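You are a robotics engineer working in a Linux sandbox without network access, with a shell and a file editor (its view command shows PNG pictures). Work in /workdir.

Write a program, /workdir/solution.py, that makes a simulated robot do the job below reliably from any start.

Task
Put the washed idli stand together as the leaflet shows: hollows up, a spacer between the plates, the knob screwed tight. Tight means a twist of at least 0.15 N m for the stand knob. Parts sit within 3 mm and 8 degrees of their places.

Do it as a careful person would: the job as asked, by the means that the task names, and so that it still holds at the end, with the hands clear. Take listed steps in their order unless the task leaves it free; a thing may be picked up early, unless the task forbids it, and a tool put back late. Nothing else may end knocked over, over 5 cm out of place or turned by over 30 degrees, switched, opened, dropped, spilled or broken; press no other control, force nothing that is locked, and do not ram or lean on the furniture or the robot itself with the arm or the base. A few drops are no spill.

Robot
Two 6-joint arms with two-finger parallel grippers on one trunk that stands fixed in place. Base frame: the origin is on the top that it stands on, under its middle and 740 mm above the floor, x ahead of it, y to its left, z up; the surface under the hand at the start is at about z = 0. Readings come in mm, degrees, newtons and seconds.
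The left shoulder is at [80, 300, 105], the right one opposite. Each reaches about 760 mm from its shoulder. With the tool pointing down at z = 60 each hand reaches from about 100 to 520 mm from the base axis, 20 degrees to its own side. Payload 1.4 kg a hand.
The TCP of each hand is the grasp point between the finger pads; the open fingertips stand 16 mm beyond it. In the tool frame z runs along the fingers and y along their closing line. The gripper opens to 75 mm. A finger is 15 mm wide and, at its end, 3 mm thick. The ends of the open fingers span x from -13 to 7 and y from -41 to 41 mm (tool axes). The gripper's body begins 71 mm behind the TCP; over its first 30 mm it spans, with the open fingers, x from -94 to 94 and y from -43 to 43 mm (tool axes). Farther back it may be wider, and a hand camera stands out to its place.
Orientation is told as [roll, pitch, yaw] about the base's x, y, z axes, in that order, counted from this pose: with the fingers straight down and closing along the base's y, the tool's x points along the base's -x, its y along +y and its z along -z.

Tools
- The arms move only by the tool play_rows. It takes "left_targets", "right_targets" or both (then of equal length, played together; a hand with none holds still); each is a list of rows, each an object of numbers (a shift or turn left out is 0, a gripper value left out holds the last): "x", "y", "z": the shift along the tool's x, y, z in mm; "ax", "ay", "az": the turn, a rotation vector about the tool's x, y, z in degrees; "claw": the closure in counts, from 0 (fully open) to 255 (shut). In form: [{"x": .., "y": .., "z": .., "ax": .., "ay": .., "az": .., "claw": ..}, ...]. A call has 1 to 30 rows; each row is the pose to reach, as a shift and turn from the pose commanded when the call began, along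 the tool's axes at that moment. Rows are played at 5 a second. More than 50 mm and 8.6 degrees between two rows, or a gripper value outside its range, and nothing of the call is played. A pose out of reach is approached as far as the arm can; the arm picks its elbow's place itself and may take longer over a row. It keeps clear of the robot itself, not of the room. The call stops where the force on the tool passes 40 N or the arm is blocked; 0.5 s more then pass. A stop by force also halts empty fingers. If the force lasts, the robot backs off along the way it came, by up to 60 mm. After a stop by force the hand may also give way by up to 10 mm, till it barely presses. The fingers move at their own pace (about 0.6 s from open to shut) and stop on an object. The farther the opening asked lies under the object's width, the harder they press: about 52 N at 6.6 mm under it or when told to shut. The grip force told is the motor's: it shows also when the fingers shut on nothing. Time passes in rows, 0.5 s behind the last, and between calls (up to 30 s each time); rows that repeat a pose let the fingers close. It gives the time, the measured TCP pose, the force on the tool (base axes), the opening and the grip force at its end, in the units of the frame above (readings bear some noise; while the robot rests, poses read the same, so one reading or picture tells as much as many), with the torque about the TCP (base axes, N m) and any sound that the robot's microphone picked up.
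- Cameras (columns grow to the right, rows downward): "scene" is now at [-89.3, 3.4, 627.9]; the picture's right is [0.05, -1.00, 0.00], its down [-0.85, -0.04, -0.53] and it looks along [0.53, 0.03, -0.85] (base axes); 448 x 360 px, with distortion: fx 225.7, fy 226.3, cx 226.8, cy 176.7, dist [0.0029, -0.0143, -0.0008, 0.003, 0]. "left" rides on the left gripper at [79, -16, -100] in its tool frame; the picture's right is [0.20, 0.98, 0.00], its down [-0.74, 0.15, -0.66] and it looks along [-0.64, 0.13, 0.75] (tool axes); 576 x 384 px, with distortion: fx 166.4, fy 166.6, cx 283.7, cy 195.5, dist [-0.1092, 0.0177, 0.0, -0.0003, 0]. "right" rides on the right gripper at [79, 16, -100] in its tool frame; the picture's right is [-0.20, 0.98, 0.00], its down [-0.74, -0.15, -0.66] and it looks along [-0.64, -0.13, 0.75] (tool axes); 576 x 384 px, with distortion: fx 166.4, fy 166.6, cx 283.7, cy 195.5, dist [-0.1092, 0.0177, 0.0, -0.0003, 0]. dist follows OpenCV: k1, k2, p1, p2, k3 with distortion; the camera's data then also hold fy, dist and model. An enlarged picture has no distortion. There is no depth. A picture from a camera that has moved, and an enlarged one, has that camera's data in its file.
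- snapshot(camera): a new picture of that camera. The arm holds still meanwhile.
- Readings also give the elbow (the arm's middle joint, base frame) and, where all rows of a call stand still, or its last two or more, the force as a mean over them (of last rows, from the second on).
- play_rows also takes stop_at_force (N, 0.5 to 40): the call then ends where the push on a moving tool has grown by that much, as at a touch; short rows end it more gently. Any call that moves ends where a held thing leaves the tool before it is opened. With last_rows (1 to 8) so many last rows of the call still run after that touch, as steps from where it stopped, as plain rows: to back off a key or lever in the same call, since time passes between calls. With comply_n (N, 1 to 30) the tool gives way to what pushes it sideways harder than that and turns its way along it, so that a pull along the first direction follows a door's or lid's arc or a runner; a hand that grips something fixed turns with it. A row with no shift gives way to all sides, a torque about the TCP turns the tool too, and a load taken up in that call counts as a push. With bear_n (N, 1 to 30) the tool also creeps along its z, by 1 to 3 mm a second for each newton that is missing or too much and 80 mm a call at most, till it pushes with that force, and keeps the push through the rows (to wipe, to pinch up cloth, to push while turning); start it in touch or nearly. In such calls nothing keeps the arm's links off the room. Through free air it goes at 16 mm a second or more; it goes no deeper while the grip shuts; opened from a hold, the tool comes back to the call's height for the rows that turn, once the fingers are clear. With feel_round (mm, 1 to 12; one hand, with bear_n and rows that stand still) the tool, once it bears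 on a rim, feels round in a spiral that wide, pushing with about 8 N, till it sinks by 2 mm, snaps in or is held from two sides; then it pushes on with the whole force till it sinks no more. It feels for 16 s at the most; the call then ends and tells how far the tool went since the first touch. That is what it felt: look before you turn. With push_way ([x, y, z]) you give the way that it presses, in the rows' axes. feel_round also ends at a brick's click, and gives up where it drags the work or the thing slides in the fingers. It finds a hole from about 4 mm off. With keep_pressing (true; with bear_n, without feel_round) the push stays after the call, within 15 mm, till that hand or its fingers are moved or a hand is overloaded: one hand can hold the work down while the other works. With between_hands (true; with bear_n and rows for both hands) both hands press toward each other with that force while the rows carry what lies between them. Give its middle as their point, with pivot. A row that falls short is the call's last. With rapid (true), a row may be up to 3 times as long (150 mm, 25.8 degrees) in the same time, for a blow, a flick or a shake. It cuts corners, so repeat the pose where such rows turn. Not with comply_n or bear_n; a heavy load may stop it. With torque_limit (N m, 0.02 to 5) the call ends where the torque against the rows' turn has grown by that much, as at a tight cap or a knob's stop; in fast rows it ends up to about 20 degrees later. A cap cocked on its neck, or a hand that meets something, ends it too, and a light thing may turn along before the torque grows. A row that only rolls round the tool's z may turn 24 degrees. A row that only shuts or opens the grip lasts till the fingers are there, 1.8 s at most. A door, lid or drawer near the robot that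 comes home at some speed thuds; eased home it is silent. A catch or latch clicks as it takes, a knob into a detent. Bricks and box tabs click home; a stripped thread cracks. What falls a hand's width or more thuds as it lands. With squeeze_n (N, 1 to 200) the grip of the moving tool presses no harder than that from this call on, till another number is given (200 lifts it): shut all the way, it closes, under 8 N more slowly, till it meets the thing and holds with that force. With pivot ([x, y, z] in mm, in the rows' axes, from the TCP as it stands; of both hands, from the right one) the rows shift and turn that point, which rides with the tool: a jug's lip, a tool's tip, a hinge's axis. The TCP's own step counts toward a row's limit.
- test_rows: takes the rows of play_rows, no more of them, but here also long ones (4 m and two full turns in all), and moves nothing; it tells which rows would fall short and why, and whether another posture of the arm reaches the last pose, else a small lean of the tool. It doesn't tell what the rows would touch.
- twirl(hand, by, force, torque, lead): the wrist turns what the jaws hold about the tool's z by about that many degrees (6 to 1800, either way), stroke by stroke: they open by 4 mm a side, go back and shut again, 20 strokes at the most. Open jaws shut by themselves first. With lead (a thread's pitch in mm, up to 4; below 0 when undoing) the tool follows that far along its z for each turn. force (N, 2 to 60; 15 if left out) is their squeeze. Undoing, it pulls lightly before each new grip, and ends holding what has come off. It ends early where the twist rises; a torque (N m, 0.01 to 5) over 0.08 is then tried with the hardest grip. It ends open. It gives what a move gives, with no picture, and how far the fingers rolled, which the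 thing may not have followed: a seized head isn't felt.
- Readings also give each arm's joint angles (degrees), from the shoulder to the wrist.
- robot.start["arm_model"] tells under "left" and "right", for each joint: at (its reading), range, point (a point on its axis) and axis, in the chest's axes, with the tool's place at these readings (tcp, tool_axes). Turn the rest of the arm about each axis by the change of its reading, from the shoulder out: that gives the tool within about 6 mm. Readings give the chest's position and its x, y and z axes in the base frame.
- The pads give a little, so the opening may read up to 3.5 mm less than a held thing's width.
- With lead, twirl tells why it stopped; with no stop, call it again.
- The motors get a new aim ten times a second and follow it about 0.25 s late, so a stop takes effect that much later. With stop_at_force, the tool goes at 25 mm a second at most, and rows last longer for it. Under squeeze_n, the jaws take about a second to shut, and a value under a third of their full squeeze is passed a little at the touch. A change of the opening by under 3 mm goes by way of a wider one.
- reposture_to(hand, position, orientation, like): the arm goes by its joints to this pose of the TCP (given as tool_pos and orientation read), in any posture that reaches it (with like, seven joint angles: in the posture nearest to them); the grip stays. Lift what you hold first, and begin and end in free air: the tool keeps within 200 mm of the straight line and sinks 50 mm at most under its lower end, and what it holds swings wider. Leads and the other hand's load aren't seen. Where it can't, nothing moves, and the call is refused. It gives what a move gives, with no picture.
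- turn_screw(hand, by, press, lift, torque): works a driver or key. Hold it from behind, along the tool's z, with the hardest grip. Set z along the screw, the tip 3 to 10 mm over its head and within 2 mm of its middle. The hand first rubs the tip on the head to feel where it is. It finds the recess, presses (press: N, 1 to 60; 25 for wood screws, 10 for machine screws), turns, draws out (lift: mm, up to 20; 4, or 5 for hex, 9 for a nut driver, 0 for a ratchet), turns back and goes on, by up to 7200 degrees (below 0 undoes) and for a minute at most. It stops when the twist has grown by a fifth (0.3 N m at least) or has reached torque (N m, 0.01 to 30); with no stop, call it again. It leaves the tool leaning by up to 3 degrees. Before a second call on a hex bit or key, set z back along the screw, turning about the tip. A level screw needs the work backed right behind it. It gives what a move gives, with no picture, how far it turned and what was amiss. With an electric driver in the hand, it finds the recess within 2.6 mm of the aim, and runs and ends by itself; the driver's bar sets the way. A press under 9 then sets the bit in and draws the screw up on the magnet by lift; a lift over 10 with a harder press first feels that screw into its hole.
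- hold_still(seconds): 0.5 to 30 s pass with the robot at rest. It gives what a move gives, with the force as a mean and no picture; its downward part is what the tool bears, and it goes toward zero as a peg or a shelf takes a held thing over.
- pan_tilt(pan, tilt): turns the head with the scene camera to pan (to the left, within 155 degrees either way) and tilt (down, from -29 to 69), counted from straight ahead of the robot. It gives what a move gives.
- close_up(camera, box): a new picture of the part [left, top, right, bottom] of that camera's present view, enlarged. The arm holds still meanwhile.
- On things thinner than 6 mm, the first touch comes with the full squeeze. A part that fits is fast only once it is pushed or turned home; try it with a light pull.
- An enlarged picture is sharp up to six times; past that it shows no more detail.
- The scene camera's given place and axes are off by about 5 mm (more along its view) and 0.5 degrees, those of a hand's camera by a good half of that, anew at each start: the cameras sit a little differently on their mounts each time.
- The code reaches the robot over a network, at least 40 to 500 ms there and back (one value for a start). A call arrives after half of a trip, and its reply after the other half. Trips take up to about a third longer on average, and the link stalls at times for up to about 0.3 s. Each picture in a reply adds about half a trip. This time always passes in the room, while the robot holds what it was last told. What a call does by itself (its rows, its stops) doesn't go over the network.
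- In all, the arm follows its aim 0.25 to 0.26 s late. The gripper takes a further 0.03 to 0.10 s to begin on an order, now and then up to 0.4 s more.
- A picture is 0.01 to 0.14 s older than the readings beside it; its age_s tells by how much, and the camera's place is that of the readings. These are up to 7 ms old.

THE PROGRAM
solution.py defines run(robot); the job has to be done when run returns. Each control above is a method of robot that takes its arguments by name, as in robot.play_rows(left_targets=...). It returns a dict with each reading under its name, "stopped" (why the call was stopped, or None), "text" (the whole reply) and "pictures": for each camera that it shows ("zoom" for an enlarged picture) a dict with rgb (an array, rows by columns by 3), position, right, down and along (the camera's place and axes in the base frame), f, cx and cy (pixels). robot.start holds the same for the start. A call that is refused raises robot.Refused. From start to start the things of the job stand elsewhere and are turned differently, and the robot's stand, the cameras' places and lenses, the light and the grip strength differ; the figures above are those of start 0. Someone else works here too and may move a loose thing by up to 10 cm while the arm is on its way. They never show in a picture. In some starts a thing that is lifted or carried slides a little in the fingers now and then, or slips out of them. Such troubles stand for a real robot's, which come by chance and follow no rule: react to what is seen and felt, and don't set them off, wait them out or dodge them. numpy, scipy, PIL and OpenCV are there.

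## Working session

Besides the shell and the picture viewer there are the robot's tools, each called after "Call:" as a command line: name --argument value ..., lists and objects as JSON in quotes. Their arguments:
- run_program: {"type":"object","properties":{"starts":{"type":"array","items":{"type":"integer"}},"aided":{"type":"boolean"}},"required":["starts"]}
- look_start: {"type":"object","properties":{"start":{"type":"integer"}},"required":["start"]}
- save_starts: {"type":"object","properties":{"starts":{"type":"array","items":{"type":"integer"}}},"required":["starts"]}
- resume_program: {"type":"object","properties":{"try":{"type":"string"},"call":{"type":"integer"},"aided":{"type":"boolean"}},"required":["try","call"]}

Start 0 reads:
time: 0.0
left_tool_pos: [398.9, 296.8, 112.9]
left_orientation: [-0.2, 0.7, 0.1]
left_ft_force: [-0.6, -0.5, 0.2]
left_torque: [0.02, -0.01, 0.02]
left_opening: 74.9
left_grasp_force: 0.1
left_joint angles: [0.4, 25.5, 0.0, 76.1, 79.0, 89.8, 0.5]
left_elbow: [196.8, 299.7, 343.2]
right_tool_pos: [398.3, -297.0, 120.0]
right_orientation: [0.2, 1.8, -0.1]
right_ft_force: [-0.1, 0.3, 0.4]
right_torque: [0.0, 0.03, 0.0]
right_opening: 75.1
right_grasp_force: 0.1
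right_joint angles: [0.3, 26.6, 0.0, 73.1, 82.1, 89.8, 0.4]
right_elbow: [198.6, -298.4, 342.9]
chest position: [-0.2, 0.1, 104.9]
chest axes: [[1.0, 0.0, 0.0], [0.0, 1.0, 0.0], [0.0, 0.0, 1.0]]
head pan, tilt: [2.8, 58.0]
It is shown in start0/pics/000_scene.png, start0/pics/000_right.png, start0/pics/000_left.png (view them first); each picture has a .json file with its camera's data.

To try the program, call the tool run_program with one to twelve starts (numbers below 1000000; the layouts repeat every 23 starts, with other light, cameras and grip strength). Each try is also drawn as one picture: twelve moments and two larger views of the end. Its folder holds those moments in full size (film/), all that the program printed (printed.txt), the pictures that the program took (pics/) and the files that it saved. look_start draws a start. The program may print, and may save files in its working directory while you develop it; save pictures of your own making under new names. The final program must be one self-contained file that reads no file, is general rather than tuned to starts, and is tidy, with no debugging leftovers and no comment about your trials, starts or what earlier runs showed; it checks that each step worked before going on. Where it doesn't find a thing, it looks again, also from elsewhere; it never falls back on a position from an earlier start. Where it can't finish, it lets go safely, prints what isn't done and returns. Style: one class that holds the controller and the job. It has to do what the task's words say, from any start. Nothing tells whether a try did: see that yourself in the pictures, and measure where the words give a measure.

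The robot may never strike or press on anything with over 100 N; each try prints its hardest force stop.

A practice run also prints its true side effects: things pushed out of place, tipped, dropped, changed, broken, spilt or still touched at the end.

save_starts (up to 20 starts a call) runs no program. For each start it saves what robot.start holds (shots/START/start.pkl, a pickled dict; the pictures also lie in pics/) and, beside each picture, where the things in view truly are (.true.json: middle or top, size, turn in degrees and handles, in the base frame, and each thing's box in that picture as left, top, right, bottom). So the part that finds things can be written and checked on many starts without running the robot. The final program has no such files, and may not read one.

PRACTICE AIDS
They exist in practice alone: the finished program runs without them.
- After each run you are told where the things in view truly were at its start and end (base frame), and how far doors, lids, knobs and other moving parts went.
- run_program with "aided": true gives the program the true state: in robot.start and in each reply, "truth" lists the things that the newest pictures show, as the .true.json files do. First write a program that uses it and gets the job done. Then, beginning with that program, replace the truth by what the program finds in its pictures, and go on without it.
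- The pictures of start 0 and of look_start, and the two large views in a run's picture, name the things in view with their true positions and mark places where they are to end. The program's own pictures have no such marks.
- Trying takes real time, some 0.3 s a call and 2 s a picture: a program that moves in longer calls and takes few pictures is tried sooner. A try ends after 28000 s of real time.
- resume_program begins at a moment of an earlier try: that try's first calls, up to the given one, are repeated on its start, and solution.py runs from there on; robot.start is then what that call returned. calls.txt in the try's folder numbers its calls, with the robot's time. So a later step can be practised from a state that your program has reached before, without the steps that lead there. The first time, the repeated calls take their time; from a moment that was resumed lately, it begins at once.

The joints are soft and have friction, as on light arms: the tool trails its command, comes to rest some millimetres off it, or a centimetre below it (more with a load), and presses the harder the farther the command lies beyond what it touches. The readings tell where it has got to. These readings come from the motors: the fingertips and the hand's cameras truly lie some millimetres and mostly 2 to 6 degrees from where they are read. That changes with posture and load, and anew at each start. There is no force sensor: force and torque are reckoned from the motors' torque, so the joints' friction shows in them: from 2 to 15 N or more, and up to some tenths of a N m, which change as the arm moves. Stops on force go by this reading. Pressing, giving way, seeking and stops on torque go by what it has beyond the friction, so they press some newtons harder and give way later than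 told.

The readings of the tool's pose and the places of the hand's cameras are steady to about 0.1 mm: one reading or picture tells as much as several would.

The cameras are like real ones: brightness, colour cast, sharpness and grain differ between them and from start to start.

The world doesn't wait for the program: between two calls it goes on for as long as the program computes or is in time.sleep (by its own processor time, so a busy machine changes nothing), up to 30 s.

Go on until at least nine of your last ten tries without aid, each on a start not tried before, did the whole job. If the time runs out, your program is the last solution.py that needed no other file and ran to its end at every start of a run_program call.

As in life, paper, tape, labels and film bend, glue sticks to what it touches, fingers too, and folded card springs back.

```bash
cd /workdir; ls -laR . | head -50; cat start0/pics/*.json; nproc; free -g; python3 -c "import cv2,scipy,numpy;print(cv2.__version__,scipy.__version__,numpy.__version__)"; pip list 2>/dev/null
```

```text
.:
total 16
drwxr-xr-x  4 agent agent 4096 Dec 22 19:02 .
drwxr-xr-x 22 root  root  4096 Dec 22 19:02 ..
drwxr-xr-x  2 agent agent 4096 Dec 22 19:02 pics
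drwxr-xr-x  3 agent agent 4096 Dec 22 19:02 start0

./pics:
total 8
drwxr-xr-x 2 agent agent 4096 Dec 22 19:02 .
drwxr-xr-x 4 agent agent 4096 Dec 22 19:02 ..

./start0:
total 12
drwxr-xr-x 3 agent agent 4096 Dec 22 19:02 .
drwxr-xr-x 4 agent agent 4096 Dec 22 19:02 ..
drwxr-xr-x 2 agent agent 4096 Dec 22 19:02 pics

./start0/pics:
total 744
drwxr-xr-x 2 agent agent   4096 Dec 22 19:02 .
drwxr-xr-x 3 agent agent   4096 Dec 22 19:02 ..
-rw-r--r-- 1 agent agent    270 Jan  1  1970 000_left.json
-rw-r--r-- 1 agent agent 261261 Jan  1  1970 000_left.png
-rw-r--r-- 1 agent agent    273 Jan  1  1970 000_right.json
-rw-r--r-- 1 agent agent 256413 Jan  1  1970 000_right.png
-rw-r--r-- 1 agent agent    270 Jan  1  1970 000_scene.json
-rw-r--r-- 1 agent agent 220177 Jan  1  1970 000_scene.png
{"position": [321.5, 280.9, 214.4], "right": [-0.2052, 0.9787, -0.003], "down": [0.747, 0.1586, 0.6456], "along": [0.6324, 0.1302, -0.7637], "f": 166.4, "cx": 283.7, "cy": 195.5, "fy": 166.6, "dist": [-0.1092, 0.0177, 0.0, -0.0003, 0], "model": "radial", "age_s": 0.076}{"position": [322.7, -280.3, 222.3], "right": [0.2047, 0.9788, -0.005], "down": [0.7597, -0.1556, 0.6315], "along": [0.6173, -0.1331, -0.7754], "f": 166.4, "cx": 283.7, "cy": 195.5, "fy": 166.6, "dist": [-0.1092, 0.0177, 0.0, -0.0003, 0], "model": "radial", "age_s": 0.097}{"position": [-89.3, 3.4, 627.9], "right": [0.0483, -0.9988, 0.0], "down": [-0.8473, -0.0409, -0.5295], "along": [0.5289, 0.0256, -0.8483], "f": 225.7, "cx": 226.8, "cy": 176.7, "fy": 226.3, "dist": [0.0029, -0.0143, -0.0008, 0.003, 0], "model": "radial", "age_s": 0.09}2
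               total        used        free      shared  buff/cache   available
Mem:               3           0           3           0           0           3
Swap:              0           0           0
4.12.0 1.16.1 2.3.5
```

View /workdir/start0/pics/000_scene.png

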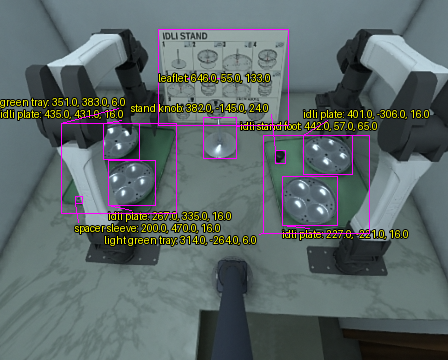

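View /workdir/start0/pics/000_right.png

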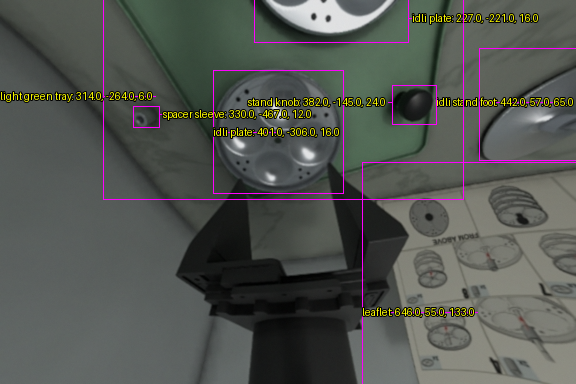

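View /workdir/start0/pics/000_left.png

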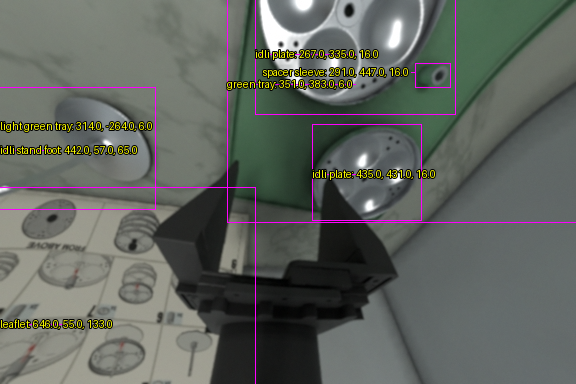

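Call:
save_starts --starts '[0,1,2,3,4,5,6,7,8,9,10,11]'

```text
shots/0: start.pkl, pics/000_scene.true.json, pics/000_right.true.json, pics/000_left.true.json
shots/1: start.pkl, pics/000_scene.true.json, pics/000_right.true.json, pics/000_left.true.json
shots/2: start.pkl, pics/000_scene.true.json, pics/000_right.true.json, pics/000_left.true.json
shots/3: start.pkl, pics/000_scene.true.json, pics/000_right.true.json, pics/000_left.true.json
shots/4: start.pkl, pics/000_scene.true.json, pics/000_right.true.json, pics/000_left.true.json
shots/5: start.pkl, pics/000_scene.true.json, pics/000_right.true.json, pics/000_left.true.json
shots/6: start.pkl, pics/000_scene.true.json, pics/000_right.true.json, pics/000_left.true.json
shots/7: start.pkl, pics/000_scene.true.json, pics/000_right.true.json, pics/000_left.true.json
shots/8: start.pkl, pics/000_scene.true.json, pics/000_right.true.json, pics/000_left.true.json
shots/9: start.pkl, pics/000_scene.true.json, pics/000_right.true.json, pics/000_left.true.json
shots/10: start.pkl, pics/000_scene.true.json, pics/000_right.true.json, pics/000_left.true.json
shots/11: start.pkl, pics/000_scene.true.json, pics/000_right.true.json, pics/000_left.true.json
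```

Call:
look_start --start 1

```text
time: 0.0
left_tool_pos: [398.7, 296.6, 110.8]
left_orientation: [-0.3, 0.8, 0.1]
left_ft_force: [-0.3, -0.4, -0.6]
left_torque: [0.02, 0.03, 0.0]
left_opening: 74.8
left_grasp_force: 0.0
left_joint angles: [0.3, 25.6, 0.0, 76.6, 78.6, 89.7, 0.5]
left_elbow: [192.8, 298.4, 342.7]
right_tool_pos: [398.4, -296.7, 116.9]
right_orientation: [0.3, 1.7, -0.1]
right_ft_force: [-0.1, 0.4, -0.3]
right_torque: [0.03, -0.02, 0.01]
right_opening: 75.0
right_grasp_force: 0.1
right_joint angles: [0.3, 26.5, 0.0, 73.9, 81.3, 89.7, 0.4]
right_elbow: [196.5, -299.1, 343.2]
chest position: [0.1, 0.1, 105.1]
chest axes: [[1.0, 0.0, 0.0], [0.0, 1.0, 0.0], [0.0, 0.0, 1.0]]
head pan, tilt: [-3.9, 59.0]
pictures: runs/002_start1/pics/000_scene.png, runs/002_start1/pics/000_right.png, runs/002_start1/pics/000_left.png
```

```bash
cd /workdir; ls -R shots/0 runs; cat shots/0/pics/000_scene.true.json; echo; cat shots/0/pics/000_left.true.json; echo;  cat shots/0/pics/000_right.true.json; python3 -c "
import pickle
s=pickle.load(open('shots/0/start.pkl','rb'))
for k,v in s.items():
    if k=='pictures':
        for c,p in v.items(): print(c,{a:(b if a!='rgb' else b.shape) for a,b in p.items()})
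    else: print(k,repr(v))
"
```

```text
runs:
002_start1

runs/002_start1:
pics

runs/002_start1/pics:
000_left.json
000_left.png
000_right.json
000_right.png
000_scene.json
000_scene.png

shots/0:
pics
start.pkl

shots/0/pics:
000_left.json
000_left.png
000_left.true.json
000_right.json
000_right.png
000_right.true.json
000_scene.json
000_scene.png
000_scene.true.json
{"time_s": 0.0, "things": [{"name": "idli stand foot", "centre": [442.0, 57.0, 65.0], "size": [120.0, 120.0, 131.0], "yaw": 14.0, "tilt": 0, "foot_top_z": [0.0, 131.0], "box": [203, 117, 236, 158]}, {"name": "idli plate", "centre": [267.0, 335.0, 16.0], "size": [160.0, 160.0, 24.0], "yaw": -95.0, "tilt": 0, "foot_top_z": [4.0, 28.0], "box": [108, 160, 155, 205]}, {"name": "spacer sleeve", "centre": [200.0, 470.0, 16.0], "size": [18.0, 18.0, 24.0], "yaw": 94.0, "tilt": 0, "foot_top_z": [4.0, 28.0], "box": [75, 196, 82, 203]}, {"name": "idli plate", "centre": [227.0, -221.0, 16.0], "size": [160.0, 160.0, 24.0], "yaw": -62.0, "tilt": 0, "foot_top_z": [4.0, 28.0], "box": [282, 176, 337, 225]}, {"name": "spacer sleeve", "centre": [330.0, -467.0, 12.0], "size": [18.0, 18.0, 24.0], "yaw": -88.0, "tilt": 0, "foot_top_z": [0.0, 24.0]}, {"name": "idli plate", "centre": [435.0, 431.0, 16.0], "size": [160.0, 160.0, 24.0], "yaw": -55.0, "tilt": 0, "foot_top_z": [4.0, 28.0], "box": [103, 123, 139, 159]}, {"name": "spacer sleeve", "centre": [291.0, 447.0, 16.0], "size": [18.0, 18.0, 24.0], "yaw": 28.0, "tilt": 0, "foot_top_z": [4.0, 28.0]}, {"name": "idli plate", "centre": [401.0, -306.0, 16.0], "size": [160.0, 160.0, 24.0], "yaw": -22.0, "tilt": 0, "foot_top_z": [4.0, 28.0], "box": [303, 135, 352, 174]}, {"name": "stand knob", "centre": [382.0, -145.0, 24.0], "size": [34.0, 34.0, 39.0], "yaw": 138.0, "tilt": 0, "foot_top_z":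 [4.0, 43.0], "box": [275, 150, 285, 163]}, {"name": "light green tray", "centre": [314.0, -264.0, 6.0], "size": [290.0, 340.0, 11.0], "yaw": -82.0, "tilt": 0, "foot_top_z": [0.0, 11.0], "box": [263, 135, 369, 233]}, {"name": "green tray", "centre": [351.0, 383.0, 6.0], "size": [290.0, 340.0, 11.0], "yaw": -95.0, "tilt": 0, "foot_top_z": [0.0, 11.0], "box": [61, 123, 176, 213]}, {"name": "leaflet", "centre": [646.0, 55.0, 133.0], "size": [420.0, 193.0, 265.0], "yaw": -89.0, "tilt": 0, "foot_top_z": [0.0, 265.0], "box": [158, 29, 288, 125]}]}
{"time_s": 0.0, "things": [{"name": "idli stand foot", "centre": [442.0, 57.0, 65.0], "size": [120.0, 120.0, 131.0], "yaw": 14.0, "tilt": 0, "foot_top_z": [0.0, 131.0], "box": [-49, 87, 155, 209]}, {"name": "idli plate", "centre": [267.0, 335.0, 16.0], "size": [160.0, 160.0, 24.0], "yaw": -95.0, "tilt": 0, "foot_top_z": [4.0, 28.0], "box": [255, -10, 455, 114]}, {"name": "spacer sleeve", "centre": [200.0, 470.0, 16.0], "size": [18.0, 18.0, 24.0], "yaw": 94.0, "tilt": 0, "foot_top_z": [4.0, 28.0]}, {"name": "idli plate", "centre": [227.0, -221.0, 16.0], "size": [160.0, 160.0, 24.0], "yaw": -62.0, "tilt": 0, "foot_top_z": [4.0, 28.0]}, {"name": "spacer sleeve", "centre": [330.0, -467.0, 12.0], "size": [18.0, 18.0, 24.0], "yaw": -88.0, "tilt": 0, "foot_top_z": [0.0, 24.0]}, {"name": "idli plate", "centre": [435.0, 431.0, 16.0], "size": [160.0, 160.0, 24.0], "yaw": -55.0, "tilt": 0, "foot_top_z": [4.0, 28.0], "box": [312, 124, 421, 220]}, {"name": "spacer sleeve", "centre": [291.0, 447.0, 16.0], "size": [18.0, 18.0, 24.0], "yaw": 28.0, "tilt": 0, "foot_top_z": [4.0, 28.0], "box": [415, 63, 450, 87]}, {"name": "idli plate", "centre": [401.0, -306.0, 16.0], "size": [160.0, 160.0, 24.0], "yaw": -22.0, "tilt": 0, "foot_top_z": [4.0, 28.0]},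 {"name": "stand knob", "centre": [382.0, -145.0, 24.0], "size": [34.0, 34.0, 39.0], "yaw": 138.0, "tilt": 0, "foot_top_z": [4.0, 43.0]}, {"name": "light green tray", "centre": [314.0, -264.0, 6.0], "size": [290.0, 340.0, 11.0], "yaw": -82.0, "tilt": 0, "foot_top_z": [0.0, 11.0], "box": [-43, 118, -18, 140]}, {"name": "green tray", "centre": [351.0, 383.0, 6.0], "size": [290.0, 340.0, 11.0], "yaw": -95.0, "tilt": 0, "foot_top_z": [0.0, 11.0], "box": [227, -56, 647, 222]}, {"name": "leaflet", "centre": [646.0, 55.0, 133.0], "size": [420.0, 193.0, 265.0], "yaw": -89.0, "tilt": 0, "foot_top_z": [0.0, 265.0], "box": [-110, 187, 255, 458]}]}
{"time_s": 0.0, "things": [{"name": "idli stand foot", "centre": [442.0, 57.0, 65.0], "size": [120.0, 120.0, 131.0], "yaw": 14.0, "tilt": 0, "foot_top_z": [0.0, 131.0], "box": [479, 48, 626, 160]}, {"name": "idli plate", "centre": [267.0, 335.0, 16.0], "size": [160.0, 160.0, 24.0], "yaw": -95.0, "tilt": 0, "foot_top_z": [4.0, 28.0]}, {"name": "spacer sleeve", "centre": [200.0, 470.0, 16.0], "size": [18.0, 18.0, 24.0], "yaw": 94.0, "tilt": 0, "foot_top_z": [4.0, 28.0]}, {"name": "idli plate", "centre": [227.0, -221.0, 16.0], "size": [160.0, 160.0, 24.0], "yaw": -62.0, "tilt": 0, "foot_top_z": [4.0, 28.0], "box": [254, -10, 408, 42]}, {"name": "spacer sleeve", "centre": [330.0, -467.0, 12.0], "size": [18.0, 18.0, 24.0], "yaw": -88.0, "tilt": 0, "foot_top_z": [0.0, 24.0], "box": [133, 106, 159, 127]}, {"name": "idli plate", "centre": [435.0, 431.0, 16.0], "size": [160.0, 160.0, 24.0], "yaw": -55.0, "tilt": 0, "foot_top_z": [4.0, 28.0]}, {"name": "spacer sleeve", "centre": [291.0, 447.0, 16.0], "size": [18.0, 18.0, 24.0], "yaw": 28.0, "tilt": 0, "foot_top_z": [4.0, 28.0]}, {"name": "idli plate", "centre": [401.0, -306.0, 16.0], "size": [160.0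, 160.0, 24.0], "yaw": -22.0, "tilt": 0, "foot_top_z": [4.0, 28.0], "box": [213, 70, 343, 193]}, {"name": "stand knob", "centre": [382.0, -145.0, 24.0], "size": [34.0, 34.0, 39.0], "yaw": 138.0, "tilt": 0, "foot_top_z": [4.0, 43.0], "box": [392, 85, 436, 124]}, {"name": "light green tray", "centre": [314.0, -264.0, 6.0], "size": [290.0, 340.0, 11.0], "yaw": -82.0, "tilt": 0, "foot_top_z": [0.0, 11.0], "box": [103, -7, 463, 199]}, {"name": "green tray", "centre": [351.0, 383.0, 6.0], "size": [290.0, 340.0, 11.0], "yaw": -95.0, "tilt": 0, "foot_top_z": [0.0, 11.0]}, {"name": "leaflet", "centre": [646.0, 55.0, 133.0], "size": [420.0, 193.0, 265.0], "yaw": -89.0, "tilt": 0, "foot_top_z": [0.0, 265.0], "box": [362, 162, 676, 457]}]}stopped None
text 'time: 0.0\nleft_tool_pos: [398.9, 296.8, 112.9]\nleft_orientation: [-0.2, 0.7, 0.1]\nleft_ft_force: [-0.6, -0.5, 0.2]\nleft_torque: [0.02, -0.01, 0.02]\nleft_opening: 74.9\nleft_grasp_force: 0.1\nleft_joint angles: [0.4, 25.5, 0.0, 76.1, 79.0, 89.8, 0.5]\nleft_elbow: [196.8, 299.7, 343.2]\nright_tool_pos: [398.3, -297.0, 120.0]\nright_orientation: [0.2, 1.8, -0.1]\nright_ft_force: [-0.1, 0.3, 0.4]\nright_torque: [0.0, 0.03, 0.0]\nright_opening: 75.1\nright_grasp_force: 0.1\nright_joint angles: [0.3, 26.6, 0.0, 73.1, 82.1, 89.8, 0.4]\nright_elbow: [198.6, -298.4, 342.9]\nchest position: [-0.2, 0.1, 104.9]\nchest axes: [[1.0, 0.0, 0.0], [0.0, 1.0, 0.0], [0.0, 0.0, 1.0]]\nhead pan, tilt: [2.8, 58.0]'
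time 0.0
left_tool_pos [398.9, 296.8, 112.9]
left_orientation [-0.2, 0.7, 0.1]
left_ft_force [-0.6, -0.5, 0.2]
left_torque [0.02, -0.01, 0.02]
left_opening 74.9
left_grasp_force 0.1
left_joint angles [0.4, 25.5, 0.0, 76.1, 79.0, 89.8, 0.5]
left_elbow [196.8, 299.7, 343.2]
right_tool_pos [398.3, -297.0, 120.0]
right_orientation [0.2, 1.8, -0.1]
right_ft_force [-0.1, 0.3, 0.4]
right_torque [0.0, 0.03, 0.0]
right_opening 75.1
right_grasp_force 0.1
right_joint angles [0.3, 26.6, 0.0, 73.1, 82.1, 89.8, 0.4]
right_elbow [198.6, -298.4, 342.9]
chest position [-0.2, 0.1, 104.9]
chest axes [[1.0, 0.0, 0.0], [0.0, 1.0, 0.0], [0.0, 0.0, 1.0]]
head pan, tilt [2.8, 58.0]
scene {'position': array([-89.3,   3.4, 627.9]), 'right': array([ 0.0483, -0.9988,  0.    ]), 'down': array([-0.8473, -0.0409, -0.5295]), 'along': array([ 0.5289,  0.0256, -0.8483]), 'f': 225.7, 'cx': 226.8, 'cy': 176.7, 'fy': 226.3, 'dist': array([ 0.0029, -0.0143, -0.0008,  0.003 ,  0.    ]), 'model': 'radial', 'age_s': 0.09, 'rgb': (360, 448, 3)}
right {'position': array([ 322.7, -280.3,  222.3]), 'right': array([ 0.2047,  0.9788, -0.005 ]), 'down': array([ 0.7597, -0.1556,  0.6315]), 'along': array([ 0.6173, -0.1331, -0.7754]), 'f': 166.4, 'cx': 283.7, 'cy': 195.5, 'fy': 166.6, 'dist': array([-0.1092,  0.0177,  0.    , -0.0003,  0.    ]), 'model': 'radial', 'age_s': 0.097, 'rgb': (384, 576, 3)}
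left {'position': array([321.5, 280.9, 214.4]), 'right': array([-0.2052,  0.9787, -0.003 ]), 'down': array([0.747 , 0.1586, 0.6456]), 'along': array([ 0.6324,  0.1302, -0.7637]), 'f': 166.4, 'cx': 283.7, 'cy': 195.5, 'fy': 166.6, 'dist': array([-0.1092,  0.0177,  0.    , -0.0003,  0.    ]), 'model': 'radial', 'age_s': 0.076, 'rgb': (384, 576, 3)}
arm_model {'left': {'at': [0.35, 25.55, 0.0, 76.11, 79.03, 89.76, 0.49], 'range': [[-148.0, 173.0], [-88.0, 118.0], [0.0, 0.0], [2.0, 175.0], [-88.0, 88.0], [2.0, 178.0], [-118.0, 118.0]], 'point': [[60.0, 300.0, -40.9], [80.0, 299.9, 0.0], [80.0, 299.9, 0.0], [193.8, 299.2, 238.2], [445.9, 297.6, 247.5], [484.5, 297.4, 173.0], [444.6, 297.5, 138.2]], 'axis': [[0.0, 0.0, -1.0], [0.0062, 1.0, 0.0], [0.0, 0.0, 0.0], [0.0062, 1.0, 0.0], [0.0062, 1.0, 0.0], [0.9999, -0.0062, -0.0121], [0.0121, 0.0041, 0.9999]], 'slides': [False, False, False, False, False, False, False], 'tcp': [399.0, 296.8, 7.7], 'tool_axes': [[-0.9999, -0.0024, 0.0121], [-0.0025, 1.0, -0.004], [-0.0121, -0.0041, -0.9999]]}, 'right': {'at': [0.33, 26.63, 0.0, 73.09, 82.1, 89.76, 0.44], 'range': [[-148.0, 173.0], [-88.0, 118.0], [0.0, 0.0], [2.0, 175.0], [-88.0, 88.0], [2.0, 178.0], [-118.0, 118.0]], 'point': [[60.0, -300.0, -40.9], [80.0, -299.9, 0.0], [80.0, -299.9, 0.0], [198.3, -299.2, 236.0], [449.9, -297.7, 253.8], [487.1, -297.5, 178.6], [446.5, -297.6, 144.6]], 'axis': [[0.0, 0.0, 1.0], [-0.0058, 1.0, 0.0], [0.0, 0.0, 0.0], [-0.0058, 1.0, 0.0], [-0.0058, 1.0, 0.0], [-0.9995, -0.0058, 0.0317], [-0.0317, 0.0041, -0.9995]], 'slides': [False, False, False, False, False, False, False], 'tcp': [398.3, -297.0, 15.1], 'tool_axes': [[-0.9995, 0.0018, 0.0317], [0.0019, 1.0, 0.004], [-0.0317, 0.0041, -0.9995]]}}
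```

View /workdir/runs/002_start1/pics/000_scene.png

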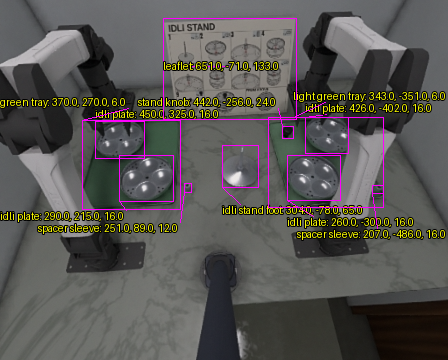

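Call:
save_starts --starts '[12,13,14,15,16,17,18,19,20,21,22]'

```text
shots/12: start.pkl, pics/000_scene.true.json, pics/000_right.true.json, pics/000_left.true.json
shots/13: start.pkl, pics/000_scene.true.json, pics/000_right.true.json, pics/000_left.true.json
shots/14: start.pkl, pics/000_scene.true.json, pics/000_right.true.json, pics/000_left.true.json
shots/15: start.pkl, pics/000_scene.true.json, pics/000_right.true.json, pics/000_left.true.json
shots/16: start.pkl, pics/000_scene.true.json, pics/000_right.true.json, pics/000_left.true.json
shots/17: start.pkl, pics/000_scene.true.json, pics/000_right.true.json, pics/000_left.true.json
shots/18: start.pkl, pics/000_scene.true.json, pics/000_right.true.json, pics/000_left.true.json
shots/19: start.pkl, pics/000_scene.true.json, pics/000_right.true.json, pics/000_left.true.json
shots/20: start.pkl, pics/000_scene.true.json, pics/000_right.true.json, pics/000_left.true.json
shots/21: start.pkl, pics/000_scene.true.json, pics/000_right.true.json, pics/000_left.true.json
shots/22: start.pkl, pics/000_scene.true.json, pics/000_right.true.json, pics/000_left.true.json
```

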